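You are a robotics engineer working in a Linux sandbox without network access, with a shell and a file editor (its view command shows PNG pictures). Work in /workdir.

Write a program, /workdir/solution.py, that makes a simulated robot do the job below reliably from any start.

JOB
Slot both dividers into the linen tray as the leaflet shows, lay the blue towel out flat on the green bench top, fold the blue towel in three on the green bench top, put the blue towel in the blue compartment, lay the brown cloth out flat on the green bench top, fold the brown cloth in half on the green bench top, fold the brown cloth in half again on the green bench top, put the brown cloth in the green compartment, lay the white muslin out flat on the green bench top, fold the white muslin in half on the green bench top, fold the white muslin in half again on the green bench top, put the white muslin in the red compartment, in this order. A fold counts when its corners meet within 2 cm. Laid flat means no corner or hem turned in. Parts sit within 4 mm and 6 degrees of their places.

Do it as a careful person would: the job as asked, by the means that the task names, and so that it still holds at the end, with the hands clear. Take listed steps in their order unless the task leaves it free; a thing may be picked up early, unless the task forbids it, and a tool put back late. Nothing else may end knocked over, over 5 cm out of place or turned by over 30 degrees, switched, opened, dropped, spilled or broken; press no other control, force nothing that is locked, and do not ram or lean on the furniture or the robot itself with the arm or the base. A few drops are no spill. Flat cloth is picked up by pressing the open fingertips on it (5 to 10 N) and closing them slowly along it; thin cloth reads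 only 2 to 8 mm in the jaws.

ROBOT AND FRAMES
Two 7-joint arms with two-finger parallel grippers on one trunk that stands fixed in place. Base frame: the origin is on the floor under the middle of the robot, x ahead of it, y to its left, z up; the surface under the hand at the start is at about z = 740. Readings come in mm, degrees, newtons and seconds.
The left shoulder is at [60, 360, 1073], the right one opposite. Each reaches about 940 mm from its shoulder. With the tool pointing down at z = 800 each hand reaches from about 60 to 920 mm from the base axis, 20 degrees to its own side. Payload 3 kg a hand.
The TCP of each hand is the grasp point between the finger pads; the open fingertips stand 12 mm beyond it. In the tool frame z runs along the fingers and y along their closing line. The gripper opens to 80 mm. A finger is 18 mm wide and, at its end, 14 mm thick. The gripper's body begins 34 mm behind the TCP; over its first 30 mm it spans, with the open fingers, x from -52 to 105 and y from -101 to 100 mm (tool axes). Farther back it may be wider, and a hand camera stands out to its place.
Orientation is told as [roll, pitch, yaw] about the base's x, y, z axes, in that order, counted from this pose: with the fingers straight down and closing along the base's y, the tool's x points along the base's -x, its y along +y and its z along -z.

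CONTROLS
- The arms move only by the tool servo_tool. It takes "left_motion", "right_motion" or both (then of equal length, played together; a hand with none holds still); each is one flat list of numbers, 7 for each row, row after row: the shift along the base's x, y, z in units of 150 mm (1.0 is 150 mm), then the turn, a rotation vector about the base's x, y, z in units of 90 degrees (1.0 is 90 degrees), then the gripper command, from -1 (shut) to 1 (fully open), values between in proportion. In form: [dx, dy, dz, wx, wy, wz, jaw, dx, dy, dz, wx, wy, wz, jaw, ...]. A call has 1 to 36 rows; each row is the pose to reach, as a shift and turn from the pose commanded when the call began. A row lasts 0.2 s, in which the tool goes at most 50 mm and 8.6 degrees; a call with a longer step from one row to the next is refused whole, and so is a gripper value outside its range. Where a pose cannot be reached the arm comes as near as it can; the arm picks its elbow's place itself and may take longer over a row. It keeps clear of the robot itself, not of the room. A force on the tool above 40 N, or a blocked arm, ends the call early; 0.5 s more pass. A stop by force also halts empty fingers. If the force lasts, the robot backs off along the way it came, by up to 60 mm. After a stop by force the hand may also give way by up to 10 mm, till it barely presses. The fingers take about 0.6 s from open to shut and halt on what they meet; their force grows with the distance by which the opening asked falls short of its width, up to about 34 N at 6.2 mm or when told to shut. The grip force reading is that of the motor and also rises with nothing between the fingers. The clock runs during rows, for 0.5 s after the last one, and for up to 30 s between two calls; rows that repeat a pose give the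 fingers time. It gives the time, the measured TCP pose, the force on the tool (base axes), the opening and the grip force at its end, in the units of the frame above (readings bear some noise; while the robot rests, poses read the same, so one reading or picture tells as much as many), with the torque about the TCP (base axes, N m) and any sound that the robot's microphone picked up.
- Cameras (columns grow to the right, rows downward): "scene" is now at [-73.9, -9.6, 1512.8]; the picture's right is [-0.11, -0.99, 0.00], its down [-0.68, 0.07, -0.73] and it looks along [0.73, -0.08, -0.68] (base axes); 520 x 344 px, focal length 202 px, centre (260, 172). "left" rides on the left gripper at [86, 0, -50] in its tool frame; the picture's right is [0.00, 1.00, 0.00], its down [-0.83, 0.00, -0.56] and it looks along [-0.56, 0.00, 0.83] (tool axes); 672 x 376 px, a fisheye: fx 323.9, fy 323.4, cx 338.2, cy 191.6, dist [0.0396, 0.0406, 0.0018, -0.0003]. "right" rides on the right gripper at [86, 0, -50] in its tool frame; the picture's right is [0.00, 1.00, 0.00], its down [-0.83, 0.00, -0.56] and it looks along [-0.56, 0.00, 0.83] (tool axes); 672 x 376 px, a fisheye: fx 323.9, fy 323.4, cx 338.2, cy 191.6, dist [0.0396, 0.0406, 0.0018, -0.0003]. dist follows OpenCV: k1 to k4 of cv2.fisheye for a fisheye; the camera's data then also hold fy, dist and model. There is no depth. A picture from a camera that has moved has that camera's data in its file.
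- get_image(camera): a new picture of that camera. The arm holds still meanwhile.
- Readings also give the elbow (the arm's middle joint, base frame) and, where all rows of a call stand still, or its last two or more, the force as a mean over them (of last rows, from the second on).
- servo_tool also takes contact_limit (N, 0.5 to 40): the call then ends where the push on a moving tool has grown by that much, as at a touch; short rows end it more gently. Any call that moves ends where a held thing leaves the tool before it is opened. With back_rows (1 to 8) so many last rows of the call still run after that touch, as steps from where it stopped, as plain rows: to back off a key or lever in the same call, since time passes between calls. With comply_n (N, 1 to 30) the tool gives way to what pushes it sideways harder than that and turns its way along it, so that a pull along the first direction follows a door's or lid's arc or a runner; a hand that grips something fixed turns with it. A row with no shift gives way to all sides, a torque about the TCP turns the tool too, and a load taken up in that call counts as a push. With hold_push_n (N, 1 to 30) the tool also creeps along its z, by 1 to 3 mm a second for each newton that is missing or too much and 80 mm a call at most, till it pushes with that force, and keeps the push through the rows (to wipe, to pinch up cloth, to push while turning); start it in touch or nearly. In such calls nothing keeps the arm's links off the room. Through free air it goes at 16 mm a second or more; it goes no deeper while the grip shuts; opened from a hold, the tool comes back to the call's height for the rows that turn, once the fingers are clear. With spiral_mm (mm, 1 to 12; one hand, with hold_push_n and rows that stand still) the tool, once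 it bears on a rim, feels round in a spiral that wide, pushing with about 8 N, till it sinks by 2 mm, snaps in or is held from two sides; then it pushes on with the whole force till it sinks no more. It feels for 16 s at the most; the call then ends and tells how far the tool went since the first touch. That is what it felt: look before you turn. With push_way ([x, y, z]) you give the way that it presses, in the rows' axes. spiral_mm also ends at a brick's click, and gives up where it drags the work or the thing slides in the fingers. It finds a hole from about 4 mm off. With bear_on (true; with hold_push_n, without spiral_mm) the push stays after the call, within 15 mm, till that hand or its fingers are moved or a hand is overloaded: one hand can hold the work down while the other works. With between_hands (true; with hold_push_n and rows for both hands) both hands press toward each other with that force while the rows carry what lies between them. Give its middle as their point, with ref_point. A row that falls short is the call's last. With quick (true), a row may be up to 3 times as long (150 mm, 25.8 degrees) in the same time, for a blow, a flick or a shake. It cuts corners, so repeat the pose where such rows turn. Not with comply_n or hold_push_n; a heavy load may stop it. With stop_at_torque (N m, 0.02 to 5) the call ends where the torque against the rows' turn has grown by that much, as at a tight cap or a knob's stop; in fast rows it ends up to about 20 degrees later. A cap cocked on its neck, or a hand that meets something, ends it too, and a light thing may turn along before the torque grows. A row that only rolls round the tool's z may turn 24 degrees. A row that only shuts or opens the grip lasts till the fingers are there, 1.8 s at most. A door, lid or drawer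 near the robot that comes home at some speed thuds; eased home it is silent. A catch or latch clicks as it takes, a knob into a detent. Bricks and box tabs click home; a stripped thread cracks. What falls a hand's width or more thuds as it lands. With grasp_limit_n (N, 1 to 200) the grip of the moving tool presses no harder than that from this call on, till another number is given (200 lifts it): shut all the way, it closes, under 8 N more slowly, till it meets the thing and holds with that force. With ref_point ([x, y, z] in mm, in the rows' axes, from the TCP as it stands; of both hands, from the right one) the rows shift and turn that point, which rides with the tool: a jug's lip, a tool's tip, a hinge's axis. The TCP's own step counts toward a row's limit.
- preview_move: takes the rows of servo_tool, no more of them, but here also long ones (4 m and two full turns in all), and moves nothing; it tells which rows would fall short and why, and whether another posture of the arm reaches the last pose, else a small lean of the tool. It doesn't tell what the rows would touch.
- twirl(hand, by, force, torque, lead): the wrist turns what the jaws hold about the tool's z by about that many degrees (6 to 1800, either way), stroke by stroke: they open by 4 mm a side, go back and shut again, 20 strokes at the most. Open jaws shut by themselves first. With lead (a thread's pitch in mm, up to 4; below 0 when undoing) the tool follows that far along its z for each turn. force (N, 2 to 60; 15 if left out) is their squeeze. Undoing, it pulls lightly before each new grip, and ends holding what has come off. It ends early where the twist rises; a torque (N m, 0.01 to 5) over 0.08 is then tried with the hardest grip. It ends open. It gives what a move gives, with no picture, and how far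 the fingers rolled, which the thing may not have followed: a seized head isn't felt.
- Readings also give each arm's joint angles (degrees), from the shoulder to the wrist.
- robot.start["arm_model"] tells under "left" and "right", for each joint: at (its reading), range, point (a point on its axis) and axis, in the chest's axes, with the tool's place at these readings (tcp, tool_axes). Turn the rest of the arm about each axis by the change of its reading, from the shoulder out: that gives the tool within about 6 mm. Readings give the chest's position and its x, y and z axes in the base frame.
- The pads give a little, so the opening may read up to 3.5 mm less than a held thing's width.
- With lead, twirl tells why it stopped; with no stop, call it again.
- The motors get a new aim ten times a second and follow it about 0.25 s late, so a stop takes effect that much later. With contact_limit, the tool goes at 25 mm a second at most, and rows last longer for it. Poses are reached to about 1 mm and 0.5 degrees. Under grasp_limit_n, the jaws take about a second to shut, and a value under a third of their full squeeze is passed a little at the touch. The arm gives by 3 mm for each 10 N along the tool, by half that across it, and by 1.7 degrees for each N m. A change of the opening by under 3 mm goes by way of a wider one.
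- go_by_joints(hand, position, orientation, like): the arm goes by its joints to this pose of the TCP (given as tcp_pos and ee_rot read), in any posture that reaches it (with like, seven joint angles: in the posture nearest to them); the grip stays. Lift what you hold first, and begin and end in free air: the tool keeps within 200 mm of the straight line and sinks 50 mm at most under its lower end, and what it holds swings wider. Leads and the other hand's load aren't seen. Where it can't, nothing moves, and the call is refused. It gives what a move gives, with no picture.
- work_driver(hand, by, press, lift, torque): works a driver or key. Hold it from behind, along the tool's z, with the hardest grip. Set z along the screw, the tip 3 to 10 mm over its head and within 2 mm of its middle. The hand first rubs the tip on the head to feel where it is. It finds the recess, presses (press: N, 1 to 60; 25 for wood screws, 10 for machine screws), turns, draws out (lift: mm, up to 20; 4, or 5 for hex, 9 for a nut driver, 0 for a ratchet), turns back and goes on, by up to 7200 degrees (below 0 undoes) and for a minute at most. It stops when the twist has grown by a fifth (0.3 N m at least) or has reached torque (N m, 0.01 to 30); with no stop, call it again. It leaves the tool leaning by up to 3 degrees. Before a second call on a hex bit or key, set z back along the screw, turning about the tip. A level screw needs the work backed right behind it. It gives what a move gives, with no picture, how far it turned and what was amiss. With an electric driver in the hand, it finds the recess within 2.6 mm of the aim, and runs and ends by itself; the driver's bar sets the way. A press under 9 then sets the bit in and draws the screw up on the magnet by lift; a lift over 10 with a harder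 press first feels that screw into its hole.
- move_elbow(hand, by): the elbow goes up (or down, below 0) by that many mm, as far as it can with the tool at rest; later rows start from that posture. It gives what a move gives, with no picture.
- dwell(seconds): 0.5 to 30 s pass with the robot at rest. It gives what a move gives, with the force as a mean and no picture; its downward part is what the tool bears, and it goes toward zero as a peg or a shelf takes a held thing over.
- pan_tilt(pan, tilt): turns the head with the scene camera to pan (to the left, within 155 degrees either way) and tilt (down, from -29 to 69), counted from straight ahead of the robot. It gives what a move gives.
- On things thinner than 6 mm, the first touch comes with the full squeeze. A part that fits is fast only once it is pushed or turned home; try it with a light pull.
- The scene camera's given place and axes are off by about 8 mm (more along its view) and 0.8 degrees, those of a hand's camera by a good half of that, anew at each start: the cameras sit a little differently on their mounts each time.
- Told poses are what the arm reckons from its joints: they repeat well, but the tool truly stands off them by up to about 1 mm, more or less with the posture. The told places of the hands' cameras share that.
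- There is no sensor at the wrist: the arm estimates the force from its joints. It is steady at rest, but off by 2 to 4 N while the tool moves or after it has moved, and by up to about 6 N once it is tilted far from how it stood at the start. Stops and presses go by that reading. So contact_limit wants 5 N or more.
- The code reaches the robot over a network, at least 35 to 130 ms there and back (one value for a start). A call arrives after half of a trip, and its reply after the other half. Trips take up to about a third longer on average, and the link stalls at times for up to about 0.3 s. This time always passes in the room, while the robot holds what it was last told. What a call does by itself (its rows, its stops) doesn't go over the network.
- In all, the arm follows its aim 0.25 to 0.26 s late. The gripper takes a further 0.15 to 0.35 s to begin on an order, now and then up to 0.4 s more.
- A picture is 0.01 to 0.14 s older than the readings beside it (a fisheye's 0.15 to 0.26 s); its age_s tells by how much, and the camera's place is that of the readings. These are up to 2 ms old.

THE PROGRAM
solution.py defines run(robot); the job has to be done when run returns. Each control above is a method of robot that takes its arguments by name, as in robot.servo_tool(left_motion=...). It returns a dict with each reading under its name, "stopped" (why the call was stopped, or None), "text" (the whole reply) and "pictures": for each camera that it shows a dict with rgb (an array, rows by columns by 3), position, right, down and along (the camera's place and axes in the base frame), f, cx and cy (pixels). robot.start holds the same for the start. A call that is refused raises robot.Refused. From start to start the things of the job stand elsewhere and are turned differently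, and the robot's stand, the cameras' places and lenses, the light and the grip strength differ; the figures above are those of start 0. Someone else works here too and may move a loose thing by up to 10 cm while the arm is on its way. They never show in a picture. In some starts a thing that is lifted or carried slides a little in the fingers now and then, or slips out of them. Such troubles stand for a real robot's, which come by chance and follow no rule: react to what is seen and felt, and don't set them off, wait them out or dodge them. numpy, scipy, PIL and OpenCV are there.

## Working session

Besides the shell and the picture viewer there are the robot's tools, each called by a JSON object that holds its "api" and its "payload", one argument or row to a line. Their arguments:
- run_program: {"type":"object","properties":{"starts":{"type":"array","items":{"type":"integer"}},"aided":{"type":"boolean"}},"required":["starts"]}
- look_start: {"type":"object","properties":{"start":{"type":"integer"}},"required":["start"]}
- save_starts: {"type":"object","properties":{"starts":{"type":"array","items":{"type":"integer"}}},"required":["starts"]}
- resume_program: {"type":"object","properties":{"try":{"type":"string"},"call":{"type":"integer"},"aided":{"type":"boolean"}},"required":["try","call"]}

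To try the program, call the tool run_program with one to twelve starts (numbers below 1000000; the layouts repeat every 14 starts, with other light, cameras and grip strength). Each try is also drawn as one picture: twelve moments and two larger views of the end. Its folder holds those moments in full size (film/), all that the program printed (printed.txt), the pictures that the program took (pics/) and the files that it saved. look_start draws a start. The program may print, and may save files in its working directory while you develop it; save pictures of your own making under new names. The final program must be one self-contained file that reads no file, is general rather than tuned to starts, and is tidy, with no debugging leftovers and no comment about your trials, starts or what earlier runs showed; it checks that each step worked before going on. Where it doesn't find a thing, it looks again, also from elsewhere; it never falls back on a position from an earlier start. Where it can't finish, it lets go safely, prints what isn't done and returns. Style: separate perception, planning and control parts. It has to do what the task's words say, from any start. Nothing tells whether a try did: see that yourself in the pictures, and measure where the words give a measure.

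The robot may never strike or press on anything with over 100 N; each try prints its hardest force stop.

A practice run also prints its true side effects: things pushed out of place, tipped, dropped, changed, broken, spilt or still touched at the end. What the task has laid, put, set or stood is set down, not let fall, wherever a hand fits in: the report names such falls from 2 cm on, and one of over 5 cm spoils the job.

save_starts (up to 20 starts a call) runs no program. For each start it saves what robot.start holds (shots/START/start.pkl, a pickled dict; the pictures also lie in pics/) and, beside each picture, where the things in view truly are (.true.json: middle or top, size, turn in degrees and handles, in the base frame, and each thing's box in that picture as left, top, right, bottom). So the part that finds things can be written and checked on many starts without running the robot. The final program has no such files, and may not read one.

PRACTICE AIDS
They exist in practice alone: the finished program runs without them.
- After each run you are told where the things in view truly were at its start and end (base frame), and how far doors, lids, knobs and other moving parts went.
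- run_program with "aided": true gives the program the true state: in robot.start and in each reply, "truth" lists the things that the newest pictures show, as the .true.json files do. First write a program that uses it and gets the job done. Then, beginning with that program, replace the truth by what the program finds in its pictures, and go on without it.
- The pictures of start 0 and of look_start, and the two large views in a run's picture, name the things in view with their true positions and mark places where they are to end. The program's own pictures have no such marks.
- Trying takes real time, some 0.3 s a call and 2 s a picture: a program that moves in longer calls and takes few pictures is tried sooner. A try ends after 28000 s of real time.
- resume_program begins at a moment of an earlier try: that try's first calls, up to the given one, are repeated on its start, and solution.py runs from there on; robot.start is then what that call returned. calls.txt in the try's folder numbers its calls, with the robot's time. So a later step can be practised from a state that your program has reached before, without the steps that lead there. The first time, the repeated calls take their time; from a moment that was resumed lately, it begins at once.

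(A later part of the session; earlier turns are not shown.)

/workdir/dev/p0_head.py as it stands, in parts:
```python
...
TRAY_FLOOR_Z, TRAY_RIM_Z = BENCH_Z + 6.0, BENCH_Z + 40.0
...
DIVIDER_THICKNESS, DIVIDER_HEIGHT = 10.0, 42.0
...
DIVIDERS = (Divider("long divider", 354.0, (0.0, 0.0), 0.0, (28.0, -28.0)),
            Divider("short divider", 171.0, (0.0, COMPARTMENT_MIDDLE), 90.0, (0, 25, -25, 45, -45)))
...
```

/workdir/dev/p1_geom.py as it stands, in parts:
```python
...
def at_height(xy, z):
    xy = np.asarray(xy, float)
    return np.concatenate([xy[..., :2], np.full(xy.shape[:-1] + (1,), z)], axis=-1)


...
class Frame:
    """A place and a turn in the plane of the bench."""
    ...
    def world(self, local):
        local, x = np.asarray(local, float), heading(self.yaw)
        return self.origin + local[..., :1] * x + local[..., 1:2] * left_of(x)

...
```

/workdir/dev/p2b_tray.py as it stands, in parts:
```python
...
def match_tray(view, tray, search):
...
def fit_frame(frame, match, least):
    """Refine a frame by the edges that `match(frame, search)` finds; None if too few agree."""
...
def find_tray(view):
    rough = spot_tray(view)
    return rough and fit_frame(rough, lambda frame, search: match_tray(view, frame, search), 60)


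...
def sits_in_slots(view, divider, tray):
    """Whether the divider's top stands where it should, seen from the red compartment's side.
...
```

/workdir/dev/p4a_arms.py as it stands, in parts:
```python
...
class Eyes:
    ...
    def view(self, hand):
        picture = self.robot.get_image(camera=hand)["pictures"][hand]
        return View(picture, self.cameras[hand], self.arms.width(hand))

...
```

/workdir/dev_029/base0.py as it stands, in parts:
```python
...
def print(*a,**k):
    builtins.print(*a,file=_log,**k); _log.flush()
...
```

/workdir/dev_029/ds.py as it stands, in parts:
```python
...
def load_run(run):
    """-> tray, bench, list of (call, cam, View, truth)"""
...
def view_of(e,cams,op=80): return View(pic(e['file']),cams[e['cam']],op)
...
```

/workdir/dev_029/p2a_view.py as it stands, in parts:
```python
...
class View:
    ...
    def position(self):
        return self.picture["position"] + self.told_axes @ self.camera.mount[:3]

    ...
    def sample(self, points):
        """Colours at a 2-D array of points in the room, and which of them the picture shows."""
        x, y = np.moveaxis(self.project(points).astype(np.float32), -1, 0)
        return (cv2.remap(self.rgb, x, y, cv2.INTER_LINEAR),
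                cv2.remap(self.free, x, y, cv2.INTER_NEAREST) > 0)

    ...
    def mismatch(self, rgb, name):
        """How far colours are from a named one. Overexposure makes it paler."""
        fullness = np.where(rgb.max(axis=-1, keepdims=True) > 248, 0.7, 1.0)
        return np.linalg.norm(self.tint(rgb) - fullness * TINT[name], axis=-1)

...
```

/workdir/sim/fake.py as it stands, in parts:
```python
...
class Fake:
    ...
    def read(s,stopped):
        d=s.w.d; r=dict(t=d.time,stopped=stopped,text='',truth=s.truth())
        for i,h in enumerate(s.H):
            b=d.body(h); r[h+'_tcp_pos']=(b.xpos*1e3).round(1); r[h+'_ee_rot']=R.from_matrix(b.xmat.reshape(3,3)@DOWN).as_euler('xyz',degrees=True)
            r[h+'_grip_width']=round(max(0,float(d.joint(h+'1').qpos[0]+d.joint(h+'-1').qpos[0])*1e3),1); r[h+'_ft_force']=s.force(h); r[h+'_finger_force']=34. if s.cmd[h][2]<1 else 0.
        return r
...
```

```bash
cd /workdir/dev; cat p5a_job.py p5b_cloth.py
```

```text
# ----------------------------------------------------------------------------------------------
# The job
# ----------------------------------------------------------------------------------------------

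class Workplace:
    """The robot, and where the bench and the tray stand."""

    def __init__(self, robot):
        self.arms = Arms(robot)
        self.eyes = Eyes(robot, self.arms)
        self.tray = self.bench = self.clear_spot = None

    def survey(self):
        """Find the bench and the tray, and learn how the cameras sit on the hands."""
        for x, aside, tilt in ((600, 0, 20), (520, 120, 28), (600, -120, 20)):
            first = self.eyes.views_from({"left": camera_pose((x, 200 + aside, 1200), 0, tilt),
                                          "right": camera_pose((x, -400 - aside, 1200), 0, tilt)})
            for hand, view in first.items():
                self.eyes.cameras[hand].learn_cast(view)
            tray, bench = spot_tray(first["right"]), spot_bench(first["left"])
            if tray and bench:
                break
        else:
            raise GiveUp("the tray or the bench is not to be seen")
        views = list(first.values())
        for poses in survey_poses(tray, bench):
            views += self.eyes.views_from(poses).values()
        self.tray, self.bench, error = calibrate(views, list(self.eyes.cameras.values()), tray, bench)
        log("survey", self.tray, self.bench, error, [c.mount for c in self.eyes.cameras.values()])  # DEV
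        __import__("pickle").dump((self.tray.__dict__, self.bench.__dict__, {h: c.__dict__ for h, c in self.eyes.cameras.items()}), open("cal.pkl", "wb"))  # DEV
        if error > 1.0:
            raise Setback("the views of the tray do not agree")

    def view_from(self, pose):
        return self.eyes.views_from({"right": pose})["right"]

    def look_at_tray(self, pose):
        """Bring the tray's frame up to date, and give the view."""
        view = self.view_from(pose)
        tray = fit_frame(self.tray, lambda frame, search: match_tray(view, frame, search), 60)
        if tray is None:
            wide = self.view_from(camera_pose(at_height(self.tray.origin, BENCH_Z + 430), 180.0, 5.0))
            self.tray = find_tray(wide) or self.tray
            view = self.view_from(pose)
            tray = fit_frame(self.tray, lambda frame, search: match_tray(view, frame, search), 30)
        self.tray = tray or self.tray
        log("tray", self.tray, truth("linen tray"))  # DEV
        return view


def persist(step, tries, recover):
    """Run a step till it meets no setback."""
    for _ in range(tries):
        try:
            return step()
        except Setback as setback:
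            last = setback
            log("SETBACK", setback)  # DEV
            recover()
    raise GiveUp(str(last))


class DividerWork:
    """Takes one divider from the bench and slots it into the tray."""

    def __init__(self, place, divider):
        self.place, self.arms, self.divider = place, place.arms, divider
        self.handled, self.heights = False, itertools.cycle((240, 275))

    def run(self):
        persist(self.try_once, 6, self.arms.let_go)

    def is_seated(self):
        place = self.place
        return sits_in_slots(place.look_at_tray(pose_beside(place.tray)), self.divider, place.tray)

    def try_once(self):
        place, divider = self.place, self.divider
        if self.handled and self.is_seated():
            return
        rough = self.search()
        place.look_at_tray(pose_above(place.tray.world(divider.place), 240, divider))
        view = place.view_from(pose_above(rough.origin, next(self.heights), divider))
        frame = find_divider(view, divider, place.tray, place.bench)
        log("fine", frame, truth(self.divider.name))  # DEV
        if frame is None:
            raise Setback(f"the {divider.name} is no longer where it was")
        place.clear_spot = place.clear_spot or frame
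        self.handled = True
        self.insert(frame, self.take(frame))
        if not self.is_seated():
            raise Setback(f"the {divider.name} does not sit in its slots")
        log("SEATED", truth(divider.name))  # DEV

    def search(self):
        place = self.place
        for local in ((30 + self.divider.turn, 300), (100, 500), (-50, 330), (100, 700)):
            view = place.view_from(pose_above(place.tray.world(local), 380, self.divider))
            rough = spot_divider([view], self.divider, place.tray, place.bench)
            log("rough", rough)  # DEV
            if rough:
                return rough
        raise Setback(f"the {self.divider.name} is not to be seen standing on the bench")

    def take(self, frame):
        grasp = divider_grasp(self.divider, frame)
        if grasp is None:
            raise GiveUp(f"the {self.divider.name} is out of reach")
        above = grasp.but(position=grasp.position - 50 * grasp.axes[:, 2])
        self.arms.travel({"right": above}, BENCH_Z + 100)
        if self.arms.follow({"right": [grasp]}, GENTLE, settle=1, contact_limit=15):
            raise Setback(f"the fingers came down on something beside the {self.divider.name}")
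        self.arms.shut(["right"])
        if not 6 < self.arms.width("right") < 13:
            raise Setback(f"the fingers missed the {self.divider.name}")
        return grasp.but(opening=0.0)

    def insert(self, frame, grasp):
        arms, tray = self.arms, self.place.tray
        seat = divider_seat(self.divider, frame, grasp, tray)
        over, *entering = insertion_path(self.divider, seat, tray)
        lifted = grasp.but(position=grasp.position - 20 * grasp.axes[:, 2]).at_z(over.position[2])
        arms.go({"right": [lifted, over]}, settle=1)
        arms.follow({"right": entering}, CREEP, settle=1, contact_limit=14)
        log("entered", arms.pose["right"].position - entering[-1].position)  # DEV
        arms.follow({"right": [entering[-1].at_z(seat.position[2] - 8)]}, SLOW, contact_limit=8)
        log("sunk", arms.pose["right"].position - seat.position)  # DEV
        if arms.pose["right"].position[2] > seat.position[2] + 4:
            self.put_back(over.position[2] + 10, grasp.position[2])
            raise Setback(f"the {self.divider.name} did not find its slots")
        arms.set_openings({"right": [36.0]})
        arms.go({"right": [arms.pose["right"].shifted(up=60)]})

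    def put_back(self, clear, standing):
        """Stand the divider where the long one stood; pressing it down also levels it."""
        arms, spot = self.arms, self.place.clear_spot
        yaw = jaw_yaw("right", spot.origin, spot.yaw, arms.pose["right"].yaw)
        back = drawn_into_reach("right", Pose(at_height(spot.origin, standing), yaw, opening=0.0))
        arms.go({"right": [arms.pose["right"].at_z(clear), back.at_z(clear), back.shifted(up=28)]})
        arms.follow({"right": [back.shifted(up=-6)]}, SLOW, contact_limit=18)


class ClothOnBench:
    """A cloth on the bench top: how it was last seen, and the ways to move it about as it lies."""

    def __init__(self, place, cloth):
        self.place, self.cloth = place, cloth
        self.arms, self.hands = place.arms, Handling(place.arms)
        self.middle_y = float(np.clip(place.tray.origin[1] + TRAY_HALF + 310, -70, 0))
        self.edge_x = edge_x(place.bench, self.middle_y)
        self.sight_x = self.edge_x + BENCH_RIM + sight_limit(cloth.colour) + 4
        self.outline = None

    @property
    def share(self):
        """How much of the cloth lies open."""
        return self.outline.area / np.prod(self.cloth.size)

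    @property
    def at_edge(self):
        """Whether some of the cloth may hang over the bench's edge."""
        return np.sum(self.outline.rim[:, 0] < self.sight_x) > 20

    def look(self):
        """Find the cloth's outline, from right above it if it lies off to one side."""
        place = self.place
        for aside in (0, 200, -150):
            y = self.middle_y + aside
            for _ in range(2):
                views = place.eyes.views_from(overview_poses(y))
                self.outline = find_cloth(list(views.values()), self.cloth.colour, place.tray, place.bench)
                if self.outline is None or abs(self.outline.middle[1] - y) < 200:
                    break
                y = float(np.clip(self.outline.middle[1], -200, 250))
            if self.outline:
                q = Panel.fit(self.outline); log("LOOK", self.cloth.colour, "area %.2f" % self.share, q.middle, "yaw %.1f" % q.yaw, q.sides, "gaps", q.gaps, "wavy %.0f" % q.waviness, truth(self.cloth.name))  # DEV
                return self.outline
        raise GiveUp("it is not to be seen on the bench")

    def shove(self, pivot, shift, turn=0.0):
        """Slide the cloth and turn it about a point, and look at it again. Gives the turn made."""
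        outline, shift, step = self.outline, np.array(shift), np.clip(turn, -95.0, 95.0)
        plans = [(twist_paths, shift, step)] if abs(turn) >= 20 and self.share > 0.55 else []
        plans += [(shove_paths, shift, turn * (1.04 if abs(turn) > 20 else 1.0)), (shove_paths, shift, 0.0),
                  (shove_paths, np.array([-50.0, 0.0]), 0.0)]
        for plan, shift, turn in plans:
            paths = plan(outline, pivot, shift, turn)
            if paths:
                log("shove", shift, round(turn), {h: p[0].xy for h, p in paths.items()})  # DEV
                self.hands.shove(paths, 6.0 if self.share > 0.8 else 12.0)
                self.look()
                return turn
        raise Setback("it lies out of reach")

    def set_aside(self, x):
        """If the cloth lies in the work place, carry it to the bench's left end."""
        arms, outline = self.arms, self.look()
        if outline.rim[:, 1].min() > self.middle_y + 190:
            return
        spots = (outline.foothold(np.zeros(2)), outline.foothold(np.array([-0.7, 0.7])))
        pinch = best_pinch([o for xy in spots for o in pinch_options("left", xy, 0.0, 60.0, play=90)], 0.0)
        if pinch is None:
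            raise GiveUp("it lies out of reach")
        self.hands.pinch({"left": pinch}, outline.middle, 14.0)
        goal = np.array([x, self.place.bench.origin[1] - 120])
        marks = ((pinch.xy, 260), (goal - [40, 0], 260), (goal, 45))
        arms.go({"left": [arms.pose["left"].shifted(up=60)]
                 + [reaching("left", Pose(at_height(xy, BENCH_Z + up), opening=0.0)) for xy, up in marks]})
        self.hands.release(["left"], 60.0)
        if self.look().rim[:, 1].min() < self.middle_y + 150:
            raise Setback("it still lies in the work place")


class Spreading:
    """Lays a cloth out flat.

    The hands take the two tips that are most likely the ends of a hem, hang the cloth up by them
    and lay it down again. That is repeated till its outline is the whole rectangle.
    """
    MOST_MOVES = 45

    def __init__(self, item):
        self.item, self.cloth, self.arms, self.hands = item, item.cloth, item.arms, item.hands
        self.tried, self.shares = [], []
        self.shoves = self.ironings = self.strokes = self.lays = 0

    def run(self):
        """Gives the flat cloth's panel."""
        self.item.look()
        for _ in range(self.MOST_MOVES):
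            panel = Panel.fit(self.item.outline)
            if self.is_whole(panel) and panel.gaps.max() < min(13.0 + 1.2 * self.lays, 20.0) - 2 * (self.strokes == 0):
                log("FLAT", self.lays, truth(self.cloth.name))  # DEV
                return panel
            try:
                self.improve(panel)
            except Setback as setback:
                log("SETBACK", setback)  # DEV
                self.arms.let_go()
                self.item.look()
        raise GiveUp("it does not come flat")

    def is_whole(self, panel):
        """Whether the outline is as large as the cloth; the test eases a little as creases add up."""
        ease, lack = min(self.lays, 8), self.cloth.size - panel.lengthwise(0.0).size
        return self.item.share > 0.945 - ease / 500 and lack.max() < 12 + ease and panel.waviness < 15 + ease

    def improve(self, panel):
        item = self.item
        if item.at_edge and self.ironings < 2:
            return self.draw_in()
        if self.is_whole(panel) and self.strokes < 2:
            self.strokes += 1
            stroke = smoothing_path(panel.corners[np.argmax(panel.gaps)], panel.middle)
            if stroke:
                log("ACT stroke", panel.corners[np.argmax(panel.gaps)])  # DEV
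                self.hands.smooth(*stroke)
                return item.look()
        move = self.choose_move()
        if isinstance(move, Shove):
            return self.shove(move)
        taken = [move.tip] if isinstance(move, Drag) else move.tips.values()
        self.tried.append([tip.xy for tip in taken])
        self.shares = [] if isinstance(move, Drag) else self.shares + [item.share]
        self.shoves = 0
        self.drag(move) if isinstance(move, Drag) else self.spread(move)
        self.ironings = self.strokes = 0
        return item.look()

    def choose_move(self):
        """The best move that the arms can make; a drag fetches a far cloth and loosens a stuck one."""
        item, outline = self.item, self.item.outline
        tips = [tip for tip in outline.tips() if tip.angle < 145 and tip.xy[0] > item.sight_x + 1]
        moves = spreading_moves(outline, tips, self.cloth, self.tried, item.middle_y)
        stuck = len(self.shares) >= 3 and max(self.shares[-2:]) < 0.6
        if item.share < 0.6 and (stuck or dist(outline.middle, (700, item.middle_y)) > 230):
            moves.sort(key=lambda move: not isinstance(move[1], Drag))
        log("tips", [(t.xy.astype(int).tolist(), round(t.angle), round(100 * t.chance), label(self.cloth, t)) for t in tips])  # DEV
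        for worth, move in moves:
            if isinstance(move, HemGrip):
                over = {hand: pose.shifted(up=120) for hand, pose in move.pinches.items()}
                steps, _ = levelling_path(move.pinches, item.middle_y)
                if not self.arms.can_follow(together([over, move.pinches] + steps[1::2])):
                    continue
            if self.shoves < 2 or not isinstance(move, Shove):
                log("ACT", round(worth, 2), ("turn", round(move.turn), move.shift) if isinstance(move, Shove) else ("drag", label(self.cloth, move.tip)) if isinstance(move, Drag) else ("pair", [label(self.cloth, t) for t in move.tips.values()], move.side))  # DEV
                return move
        return Shove(np.array([715.0, item.middle_y]) - outline.middle, 60.0)

    def shove(self, move):
        item, before = self.item, self.item.outline
        self.shoves += 1
        turn = item.shove(before.middle, move.shift, move.turn)
        after = Frame(item.outline.middle, turn)
        self.tried = [after.world(np.array(places) - before.middle) for places in self.tried]
        meant_to_overhang = after.world(before.rim - before.middle)[:, 0].min() < item.sight_x and move.turn == 0
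        self.ironings = 2 if meant_to_overhang else 1

    def draw_in(self):
        """Bring the cloth's front back from the bench's edge; an open cloth is ironed over it first."""
        item, outline = self.item, self.item.outline
        far = outline.rim[:, 0].max()
        depth = min(side for side in self.cloth.size if side > min(far - item.edge_x - 12, self.cloth.size[0] - 1))
        shift = np.array([min(max(item.edge_x + 45 + depth - far, 40.0), BACK_LIMIT - far), 0.0])
        paths = ironing_paths(outline, shift) if self.ironings == 0 and item.share > 0.7 else None
        self.ironings += 1
        self.tried = [np.array(places) + shift for places in self.tried]
        if paths:
            log("ACT iron", shift, {h: p[0].xy for h, p in paths.items()})  # DEV
            self.hands.shove(paths, 6.0)
            item.look()
        elif shift[0] > 8:
            item.shove(outline.middle, shift)

    def spread(self, grip):
        """Pinch two tips and pull them taut; if that may be a hem, hang the cloth up by it."""
        arms, item, length = self.arms, self.item, self.cloth.size[0]
        self.hands.pinch(grip.pinches, item.outline.middle)
        steps, span = levelling_path(dict(arms.pose), item.middle_y)
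        arms.go(together(steps), settle=1)
        diagonal = np.hypot(*self.cloth.size)
        span = span.but(gap=self.hands.stretch(span, diagonal - 40))
        log("taut", round(span.gap), [arms.width(h) for h in HANDS], truth(self.cloth.name))  # DEV
        if span.gap > (length + diagonal) / 2 - 55:
            arms.go(together([span.at(*span.middle[:2], 24).poses()]), GENTLE)
        else:
            self.hang_and_lay(span, grip.side)
        self.tried = [[arms.pose[hand].xy + [0.0, 15 * SIDE[hand]] for hand in HANDS]]
        self.hands.release(HANDS, 40.0)

    def hang_and_lay(self, span, side):
        """Lay the cloth with the same face up: drawn away over the bench's edge, or toward the robot.

        In the second way a hem ends at the edge, so that it can be ironed.
        """
        arms, item, (length, width) = self.arms, self.item, self.cloth.size
        hem = min((length, width), key=lambda side: abs(span.gap + 42 - side))
        by_hem = abs(span.gap + 42 - hem) < 24
        drop = (length + width - hem if by_hem else width) - 45
        if side > 0:
            end = min(item.edge_x + drop + (55 if by_hem else 100), 885.0)
            run_up = end - drop - (item.edge_x - 25)
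        else:
            end, run_up = item.edge_x + (7 if by_hem else 60), 20.0
        log("lay", by_hem, side, round(end))  # DEV
        ends = level_span((end, item.middle_y), 30, span.gap).upright()
        start, *lay = laying_path(ends, np.array([side, 0.0]), drop, run_up)
        high = span.at(680, item.middle_y, max(drop + 65, length - 30))
        arms.go(together([span.toward(high, 0.5).poses(), high.poses(), start]), settle=3)
        arms.go(together(lay), STEADY)
        self.lays += 1

    def drag(self, move):
        """Hang the cloth up by one tip, and draw it out across the work place."""
        arms, item, hand = self.arms, self.item, move.hand
        self.hands.pinch({hand: move.pinch}, item.outline.middle)
        drop, way = np.hypot(*self.cloth.size) - 55, np.array([0.0, SIDE[hand]])
        end = np.array([700.0, item.middle_y - 20]) + way * (drop / 2 - 10)
        yaw = jaw_yaw(hand, end, 0.0, arms.pose[hand].yaw)
        lay = together(laying_path({hand: Pose(at_height(end, BENCH_Z + 30), yaw, opening=0.0)}, way, drop, -10.0))
        raised = reaching(hand, arms.pose[hand].but(lean=(0.0, 0.0)).at_z(BENCH_Z + 0.7 * drop))
        arms.go({hand: [arms.pose[hand].shifted(up=45), raised, lay[hand][0]]}, settle=2)
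        arms.go({hand: lay[hand][1:]}, STEADY)
        self.tried = []
        self.hands.release([hand], 40.0, 15 * way)


class Folding:
    """Folds a flat cloth and puts it in its compartment.

    A pinch would crease it. So its front is brought to the bench's edge and taken there.
    """
    PULL = 60.0

    def __init__(self, item, panel):
        self.item, self.cloth, self.arms, self.hands = item, item.cloth, item.arms, item.hands
        self.place, self.panel, self.layers = item.place, panel, 1

    def see_panel(self, turned=0.0):
        """Take the panel from the newest outline. A hidden front is where the depth puts it."""
        seen = Panel.fit(self.item.outline).facing(self.panel.yaw + turned)
        hidden = seen.corners[:, 0].min() < self.item.sight_x
        self.panel = seen.completed(self.panel.size[0]) if hidden else seen

    def bring_to_edge(self):
        """Slide and turn the cloth till its front lies along the bench's edge."""
        item = self.item
        for _ in range(7):
            panel = self.panel
            turn, off = wrap(self.place.bench.yaw - panel.yaw), panel.corners[:2, 0] - item.edge_x
            shift = np.array([item.edge_x + 3 + panel.size[0] / 2, max(item.middle_y, -35.0)]) - panel.middle
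            log("edge", off, "turn %.1f" % turn, shift)  # DEV
            if off.min() > -10 and off.max() < 18 and abs(turn) < 4 and abs(shift[1]) < 45:
                return
            if abs(turn) > 20:
                shift[0] = max(shift[0], 690 - panel.middle[0])
            self.see_panel(item.shove(panel.middle, shift, turn))
        raise Setback("its hem does not come to the bench's edge")

    def clamp(self, hands, inset, toe=0.0):
        """Take the front between the fingers, `inset` from its ends. A long cloth is taken by its end."""
        self.panel = self.panel.lengthwise(0.0) if np.ptp(self.panel.size) > 60 else self.panel.facing(0.0)
        for _ in range(3):
            self.bring_to_edge()
            left, right = self.panel.corners[:2]
            along = inset * unit(right - left)
            spots = {"left": left + along, "right": right - along}
            if self.hands.clamp({hand: clamp_path(hand, self.place.bench, spots[hand], BENCH_Z + 2 * self.layers, toe)
                                 for hand in hands}):
                scene(self.place, self.cloth.name, "clamped")  # DEV
                return
            self.item.look()
            self.see_panel()
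        raise Setback("the fingers missed its hem")

    def fold(self, share):
        """Carry the front over that share of the cloth's depth, and see that the fold is neat."""
        arms = self.arms
        inset, toe = (17.0, 0.0) if self.panel.size.min() > 200 else (14.0, 14.0)
        self.clamp(HANDS, inset, toe)
        depth, width = self.panel.size
        hem = {hand: arms.pose[hand].xy - [self.PULL, 0.0] for hand in HANDS}
        arms.go({hand: [hem_pose(hand, at_height(xy, BENCH_Z + 8), CLAMP_PITCH + 10, toe)]
                 for hand, xy in hem.items()}, SLOW)
        arms.go({hand: raising_path(hand, xy, share, depth, toe) for hand, xy in hem.items()}, GENTLE, 1)
        front, across = (hem["left"] + hem["right"]) / 2 + [FINGERTIP - BITE, 0.0], hem["left"] - hem["right"]
        expected = front + depth * heading(self.panel.yaw)
        back = find_back_corners([self.place.eyes.view(hand) for hand in HANDS], self.cloth.colour, expected, width)
        log("back", expected, None if back is None else back.round(1).tolist(), truth(self.cloth.name))  # DEV
        back = expected + np.outer((0.5, -0.5), across) if back is None else back
        goal = front + share * (back.mean(axis=0) - front)
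        half = np.linalg.norm(across) / 2 * unit(back[0] - back[1])
        arms.go({hand: lowering_path(hand, goal + SIDE[hand] * half, toe) for hand in HANDS}, (20.0, 8.0))
        peek(arms, HANDS, "over")  # DEV
        self.hands.release(HANDS, 44.0)
        self.panel, self.layers = Panel.fit(self.item.look()).facing(self.panel.yaw), 2 * self.layers
        errors = self.panel.sides - [width, depth * (1 - share / 2)] * 2
        log("FOLDED", share, "off", errors, foldgap(self.cloth))  # DEV
        if np.abs(errors).max() > 30 or self.panel.gaps.max() > 30:
            raise Setback("the fold is not neat")

    def stow(self):
        """Hang the folded cloth up by its front, and lay it in its compartment."""
        place, arms = self.place, self.arms
        self.clamp(["right"], self.panel.size.min() / 2)
        lift, carry, lay = stowing_paths(arms.pose["right"].xy, self.panel.size[0], place.tray, self.cloth)
        arms.go({"right": lift}, GENTLE)
        arms.go({"right": carry}, STEADY, settle=3)
        scene(self.place, self.cloth.name, "hanging")  # DEV
        arms.go({"right": lay}, GENTLE)
        peek(arms, ["right"], "laid")  # DEV
        self.hands.release(["right"], 22.0, (-3.0, 0.0))
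        place.look_at_tray(pose_above(place.tray.world((0, self.cloth.place[1] * 0.6)), 300, DIVIDERS[0]))
        log("STOWED", truth(self.cloth.name), place.tray.world(self.cloth.place), foldgap(self.cloth))  # DEV


def put_away(place, cloth):
    """Lay one cloth out flat, fold it and put it in its compartment."""
    def try_once():
        folding = Folding(item, Spreading(item).run())
        for share in cloth.folds:
            folding.fold(share)
        folding.stow()

    item = ClothOnBench(place, cloth)
    persist(try_once, 4, place.arms.let_go)
```

```bash
cd /workdir/dev; cat e_dev.py e_j.py harness.py build.sh; cat /tmp/t.py
```

```text
LAYOUT=[(500.5,125.8),(649.6,164.5),(479.3,75.6),(406.3,58.1),(554.2,154.3),(605.7,121.4),(549.4,37.2),(477.4,80.9),(623.3,107.9),(582.6,138.3),(481.6,61.6),(532.2,137.7),(480.0,70.7),(406.4,56.1)]
def layout(robot): return int(np.argmin([dist(robot.start['left_tcp_pos'][:2],q) for q in LAYOUT]))
X,Y=np.eye(2)
def scene(p,name,tag=''):
    p.eyes.robot.get_image(camera='scene'); log(tag,truth(name))
def feasible(p,paths):
    a=p.arms; rows=a._rows(paths,(400,60),0)
    r=a.robot.preview_move(**{h+'_motion':a._motion(h,rows[:,i]) for i,h in enumerate(paths)})
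    ok='fall short' not in r['text']
    if not ok: log('preview',r['text'][:240].replace('\n',' '))
    return ok
def label(cloth,tip):
    K=truth(cloth.name,'own_corners'); d=np.linalg.norm(K[:,:2]-tip.xy,axis=1); i=int(np.argmin(d))
    return i if d[i]<14 and K[i][2]<765 else None
def cams(p,name,tag,hands=HANDS):
    for h in hands: p.eyes.view(h)
    scene(p,name,tag)
PEEK=False
def peek(arms,hands,tag):
    log(tag,{h:(arms.width(h),arms.squeeze(h),arms.pose[h].position,np.array(arms.readings[h+'_ft_force'])) for h in hands})
    if PEEK: arms.robot.get_image(camera=list(hands)[-1])
def foldgap(cloth):
    K=truth(cloth.name,'own_corners')
    return None if K is None else [round(dist(K[i],K[j])) for i,j in ((0,1),(2,3),(1,2),(3,0),(0,2),(1,3))]
def heap_to_tray(p,cloth):
    w=ClothOnBench(p,cloth); a=p.arms; o=w.look(); h='right'
    g=best_pinch(pinch_options(h,o.middle,0,60,play=90),0); w.hands.pinch({h:g},o.middle,14); t=p.tray.world(cloth.place)
    a.go({h:[a.pose[h].shifted(up=60)]+[reaching(h,Pose(at_height(xy,z),opening=0.)) for xy,z in ((g.xy,1100),(t-[40,0],1100),(t,820))]}); w.hands.release([h],60)
def attempt(f,*a):
    try: f(*a); return True
    except (GiveUp,Setback) as e: log('GIVEUP',e)
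    except Exception: log('BUG',traceback.format_exc())
class TimeUp(BaseException): pass
def cap(limit):
    look=ClothOnBench.look
    def capped(self):
        if _S['t']>limit: raise TimeUp()
        return look(self)
    ClothOnBench.look=capped
def main(robot):
    n=layout(robot); log('LAYOUT',n); cap(CAP)
    p=Workplace(robot); p.survey(); p.arms.travel({'left':waiting_pose('left')})
    for d in DIVIDERS: attempt(DividerWork(p,d).run)
    try:
        if n%3==0 or n==1: attempt(ClothOnBench(p,CLOTHS[1]).set_aside,885.); order=CLOTHS
        else: attempt(heap_to_tray,p,CLOTHS[0]); order=CLOTHS[1:]
        if n%3==2: attempt(ClothOnBench(p,CLOTHS[1]).set_aside,885.); order=order[::-1]
        for c in order:
            if not attempt(put_away,p,c): break
    except TimeUp: log('TIMEUP')
CAP=500
import builtins, time as _time, traceback
_log = open('log.txt', 'w'); _T = {}; _S = dict(n=0, t=0.0, w=_time.time())
np.set_printoptions(precision=1, suppress=True, linewidth=220)
def log(*a):
    builtins.print(f"[{_S['n']:3d} {_S['t']:5.0f}s w{_time.time()-_S['w']:5.0f}]", *a, file=_log); _log.flush()
def truth(name, key=None):
    t = _T.get(name)
    if t is None: return None
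    if key: return np.array(t[key])
    if 'own_corners' in t: return (np.array(t['own_corners']).astype(int).tolist(), t.get('lies_open'), t.get('top_z'))
    return {k: t[k] for k in ('centre', 'yaw', 'tilt') if k in t}
class Spy:
    def __init__(s, r): s._r = r; s.start = r.start; s.Refused = r.Refused; s._t(r.start)
    def _t(s, r):
        tr = r.get('truth')
        if tr is not None:
            for t in (tr['things'] if isinstance(tr, dict) else tr): _T[t['name']] = t
    def __getattr__(s, name):
        f = getattr(s._r, name)
        def g(**k):
            try: r = f(**k)
            except s.Refused as e:
                log('REFUSED', name, e); raise
            _S['n'] += 1; s._t(r)
            if name == 'get_image':
                if _T: builtins.print(_S['n'], k['camera'], __import__('json').dumps({n: t for n, t in _T.items() if 'own_corners' in t or 'divider' in n}), file=_tl); _tl.flush()
            elif 't' in r:
                _S['t'] = r['t']
                hs = [h for h in HANDS if h + '_motion' in k]
                builtins.print(f"   . {_S['n']:3d} {r['t']:6.1f}", name if name != 'servo_tool' else len(k[hs[0] + '_motion']) // 7, {a: b for a, b in k.items() if 'motion' not in a} or '',
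                    *[f"{h[0]}{np.array(r[h+'_tcp_pos'])}{np.array(r[h+'_ee_rot']).round()} F{np.array(r[h+'_ft_force']).round()} w{r[h+'_grip_width']} g{r[h+'_finger_force']:.0f}" for h in hs], ('STOP ' + r['stopped'][:110]) if r['stopped'] else '', file=_log); _log.flush()
            return r
        return g
_tl = open('truth.txt', 'w')
def run(robot):
    try: main(Spy(robot))
    except Exception:
        log(traceback.format_exc()); builtins.print(traceback.format_exc()[-600:])
    log('END')
#!/bin/bash
# build.sh EXPERIMENT.py  -> development build;  build.sh final -> clean file
cd /workdir/dev
if [ "$1" = final ]; then cat p[0-9]*.py | grep -v '# DEV$' > ../solution.py
else (cat p[0-9]*.py | sed 's/^def run(robot)/def main(robot)/'; cat harness.py; cat "$@" </dev/null) > ../solution.py; fi
python3 -m py_compile ../solution.py && wc -l ../solution.py
exec(open('/workdir/dev/t_sit.py').read().split('ims=[]')[0])
for run in sorted(glob.glob('runs/023_*'))+sorted(glob.glob('runs/015_start[0-3]')):
    tray,bench,cams,es=load_run(run); o=''
    for e in es:
        if e['cam']!='right' or 'long divider' not in e['truth']: continue
        v=view_of(e,cams,36)
        if abs(v.position[2]-1070)>12 or abs(v.position[1]-tray.origin[1]-160)>25 or v.position[0]>680: continue
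        t=fit_frame(tray,lambda f,s:match_tray(v,f,s),60) or find_tray(v)
        for d in DIVIDERS: o+=' %d%d'%(sits_in_slots(v,d,t),abs(e['truth'][d.name]['centre'][2]-767)<2)
    print(run[5:],o)
```

```bash
cd /workdir; cat > /tmp/t.py <<'EOF'
exec(open('/workdir/dev/t_sit.py').read().split('ims=[]')[0])
def prof(view,divider,tray):
    frame = Frame(tray.world(divider.place), tray.yaw + divider.turn)
    along = np.outer((-1, 1), np.linspace(0.15, 0.33, 12) * divider.length)
    out=[]
    for across in (8,4,2,0,-2,-4,-6,-8,-11,-14):
        local = np.stack([along, np.full_like(along, across)], axis=-1)
        rgb, shown = view.sample(at_height(frame.world(local), TRAY_FLOOR_Z + DIVIDER_HEIGHT))
        m=view.mismatch(rgb, "green patch" if divider.turn else "blue patch")
        out.append('%.2f/%.2f'%tuple(np.median(m,axis=1)))
    return ' '.join(out)
for run in sorted(glob.glob('runs/023_*'))[:7]+sorted(glob.glob('runs/015_start[0-3]')):
    tray,bench,cams,es=load_run(run); o=''
    for e in es:
        if e['cam']!='right' or 'long divider' not in e['truth']: continue
        v=view_of(e,cams,36)
        if abs(v.position[2]-1070)>12 or abs(v.position[1]-tray.origin[1]-160)>25 or v.position[0]>680: continue
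        t=fit_frame(tray,lambda f,s:match_tray(v,f,s),60) or find_tray(v)
        for d in DIVIDERS:
            a,b=sits_in_slots(v,d,t),abs(e['truth'][d.name]['centre'][2]-767)<2
            if b: print(run[5:],d.name[:5],int(a),int(b),prof(v,d,t))
EOF
python3 /tmp/t.py; cat sim/t3.py
```

```text
023_start0 long  1 1 1.31/1.17 0.93/0.99 0.92/0.96 0.96/0.91 0.89/0.81 0.65/0.60 0.25/0.27 0.06/0.07 0.05/0.03 0.04/0.03
023_start0 long  1 1 1.35/1.18 0.97/1.01 0.92/0.97 0.95/0.94 0.95/0.88 0.77/0.72 0.42/0.45 0.11/0.14 0.04/0.03 0.04/0.03
023_start0 short 0 1 1.34/1.30 1.33/1.28 1.12/1.10 0.84/0.81 0.76/0.73 0.75/0.73 0.76/0.77 0.78/0.76 0.75/0.79 0.76/0.80
023_start1 long  1 1 1.26/1.17 0.92/0.95 0.96/0.92 1.01/0.88 0.86/0.77 0.48/0.52 0.09/0.16 0.04/0.07 0.04/0.07 0.03/0.05
023_start1 long  0 1 1.30/1.16 0.94/0.99 0.92/0.93 0.99/0.91 0.97/0.85 0.74/0.69 0.29/0.36 0.07/0.11 0.05/0.06 0.04/0.07
023_start1 short 1 1 0.77/0.93 0.64/0.67 0.65/0.64 0.66/0.63 0.64/0.61 0.50/0.47 0.14/0.10 0.02/0.04 0.04/0.04 0.04/0.04
023_start10 long  1 1 1.32/1.20 0.92/0.73 0.79/0.68 1.01/0.63 0.95/0.56 0.68/0.55 0.20/0.24 0.03/0.07 0.02/0.06 0.02/0.06
023_start10 long  1 1 1.33/1.19 0.95/0.96 0.92/0.89 1.00/0.85 0.97/0.79 0.73/0.65 0.26/0.37 0.03/0.11 0.04/0.05 0.03/0.05
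023_start10 short 1 1 0.73/0.75 0.58/0.58 0.60/0.56 0.61/0.55 0.56/0.51 0.35/0.34 0.07/0.08 0.04/0.03 0.04/0.03 0.05/0.02
023_start11 long  1 1 1.29/1.21 0.96/0.98 0.98/0.96 1.04/0.92 0.93/0.82 0.65/0.61 0.20/0.28 0.04/0.08 0.03/0.04 0.03/0.04
023_start11 long  1 1 1.33/1.17 0.99/1.02 0.96/0.96 1.01/0.94 0.98/0.88 0.76/0.74 0.35/0.46 0.04/0.17 0.03/0.05 0.02/0.04
023_start11 short 1 1 0.81/0.80 0.65/0.65 0.65/0.62 0.67/0.62 0.64/0.59 0.53/0.48 0.21/0.17 0.05/0.04 0.04/0.05 0.04/0.04
023_start2 long  1 1 1.28/1.13 0.95/0.94 0.94/0.87 0.98/0.69 0.96/0.77 0.76/0.65 0.40/0.41 0.08/0.17 0.04/0.06 0.03/0.05
023_start2 long  1 1 1.29/1.10 0.95/0.95 0.92/0.73 0.95/0.68 0.95/0.62 0.77/0.65 0.40/0.43 0.07/0.18 0.03/0.06 0.03/0.05
023_start2 long  1 1 1.27/1.11 0.95/0.94 0.77/0.71 0.95/0.66 0.95/0.61 0.75/0.64 0.38/0.43 0.07/0.18 0.03/0.06 0.03/0.06
023_start2 long  0 1 1.29/1.11 0.96/0.95 0.92/0.87 0.95/0.69 0.95/0.64 0.79/0.66 0.44/0.43 0.11/0.18 0.03/0.06 0.03/0.06
023_start2 long  1 1 1.27/1.12 0.95/0.95 0.92/0.89 0.96/0.69 0.96/0.78 0.77/0.65 0.41/0.42 0.09/0.17 0.04/0.05 0.03/0.05
023_start2 long  1 1 1.27/1.12 0.94/0.93 0.77/0.70 0.95/0.65 0.95/0.60 0.76/0.64 0.40/0.42 0.08/0.17 0.03/0.06 0.03/0.06
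023_start2 long  1 1 1.28/1.11 0.95/0.95 0.84/0.73 0.95/0.67 0.95/0.62 0.75/0.65 0.39/0.42 0.08/0.17 0.03/0.06 0.03/0.05
023_start2 short 1 1 0.76/0.75 0.59/0.61 0.50/0.48 0.53/0.45 0.53/0.44 0.54/0.47 0.35/0.26 0.10/0.06 0.05/0.02 0.06/0.02
023_start3 long  1 1 1.45/1.36 0.93/0.97 1.00/0.97 1.04/0.93 0.86/0.79 0.46/0.52 0.05/0.12 0.03/0.04 0.04/0.04 0.03/0.04
023_start3 long  0 1 1.44/1.34 0.94/1.00 0.95/0.98 1.04/0.96 0.97/0.86 0.68/0.65 0.19/0.24 0.03/0.04 0.04/0.03 0.04/0.04
023_start3 long  1 1 1.43/1.32 0.97/1.02 0.94/0.98 1.03/0.97 1.00/0.89 0.75/0.71 0.25/0.33 0.03/0.06 0.03/0.03 0.04/0.03
023_start3 short 1 1 0.79/0.75 0.65/0.67 0.66/0.66 0.69/0.65 0.69/0.63 0.62/0.57 0.43/0.33 0.12/0.08 0.08/0.07 0.07/0.07
023_start4 long  1 1 1.33/1.19 0.96/0.99 0.96/0.95 1.01/0.79 0.95/0.85 0.69/0.69 0.25/0.37 0.03/0.10 0.02/0.04 0.03/0.03
023_start4 long  1 1 1.36/1.18 0.97/1.01 0.95/0.96 1.00/0.94 0.97/0.88 0.76/0.74 0.36/0.46 0.05/0.15 0.03/0.03 0.04/0.04
023_start4 short 1 1 0.74/0.76 0.63/0.64 0.65/0.62 0.65/0.62 0.61/0.59 0.48/0.44 0.13/0.11 0.02/0.03 0.03/0.04 0.03/0.03
015_start0 long  1 1 1.34/1.19 0.95/0.99 0.94/0.95 0.99/0.92 0.95/0.85 0.73/0.69 0.35/0.41 0.08/0.14 0.04/0.05 0.04/0.05
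015_start0 long  1 1 1.33/1.19 0.95/0.99 0.94/0.95 0.99/0.93 0.93/0.86 0.69/0.70 0.31/0.43 0.07/0.15 0.04/0.05 0.03/0.05
015_start0 short 1 1 0.78/0.75 0.65/0.67 0.64/0.64 0.65/0.63 0.65/0.62 0.62/0.58 0.49/0.40 0.17/0.08 0.02/0.02 0.02/0.01
015_start1 long  1 1 1.32/1.17 0.91/0.98 0.92/0.97 0.96/0.93 0.87/0.83 0.52/0.59 0.10/0.20 0.06/0.04 0.07/0.03 0.05/0.03
015_start1 long  1 1 1.29/1.15 0.96/0.99 0.91/0.97 0.95/0.94 0.95/0.88 0.75/0.69 0.28/0.32 0.07/0.06 0.06/0.03 0.06/0.03
015_start1 short 0 1 1.34/1.31 1.35/1.31 1.34/1.32 1.35/1.31 1.24/1.21 0.86/0.84 0.76/0.72 0.76/0.73 0.80/0.91 0.78/0.88
015_start2 long  0 1 1.27/1.12 0.95/0.94 0.92/0.73 0.97/0.68 0.95/0.62 0.76/0.64 0.40/0.42 0.07/0.15 0.03/0.05 0.03/0.05
015_start2 long  1 1 1.26/1.11 0.95/0.93 0.77/0.69 0.88/0.63 0.94/0.58 0.74/0.63 0.39/0.41 0.08/0.17 0.03/0.06 0.03/0.05
015_start2 long  1 1 1.27/1.12 0.95/0.94 0.92/0.72 0.97/0.68 0.94/0.62 0.73/0.64 0.36/0.40 0.08/0.15 0.03/0.06 0.03/0.05
015_start2 short 1 1 0.76/0.75 0.60/0.63 0.53/0.51 0.56/0.48 0.61/0.46 0.55/0.50 0.34/0.31 0.10/0.07 0.04/0.03 0.04/0.02
015_start3 long  1 1 1.42/1.33 0.93/1.00 0.98/0.97 1.05/0.96 0.90/0.87 0.54/0.68 0.07/0.28 0.03/0.04 0.04/0.04 0.03/0.04
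015_start3 long  0 1 1.41/1.31 0.95/1.02 0.95/0.98 1.03/0.96 0.97/0.88 0.69/0.70 0.19/0.33 0.03/0.06 0.03/0.04 0.03/0.04
015_start3 long  1 1 1.41/1.31 0.96/1.01 0.95/0.98 1.04/0.97 0.99/0.88 0.71/0.70 0.20/0.35 0.04/0.05 0.03/0.03 0.03/0.03
015_start3 short 1 1 0.77/0.74 0.65/0.67 0.67/0.66 0.69/0.64 0.67/0.63 0.58/0.56 0.30/0.26 0.09/0.08 0.07/0.07 0.07/0.07
from fake import *
import traceback
G=program('e_dev.py','e_j.py'); blue=sys.argv[1]=='b'; cloth=G['CLOTHS'][0 if blue else 1]
w=World(size=(.29,.41) if blue else (.27,.27),young=5e4,solver='CG'); w.set(w.rest+[-10,-100,0]); f=Fake(w,cloth.name,cloth.colour); f.LAYERS=True; p=workplace(G,f)
c=G['ClothWork'](p,cloth); p.look_at_tray=lambda q:None
if sys.argv[2]=='u':
    crumple(w,4); w.set(w.V+[50,100,0]); c.lay_flat()
else:
    G['Handling'].clamp=lambda s,P,f=G['Handling'].clamp:f(s,P) or True
    q=G['Panel'].fit(c.look()).lengthwise(0)
    try: c.fold(q,0.655)
    except G['Setback'] as e: print(e)
    c.stow(G['Panel'].fit(c.look()))
```

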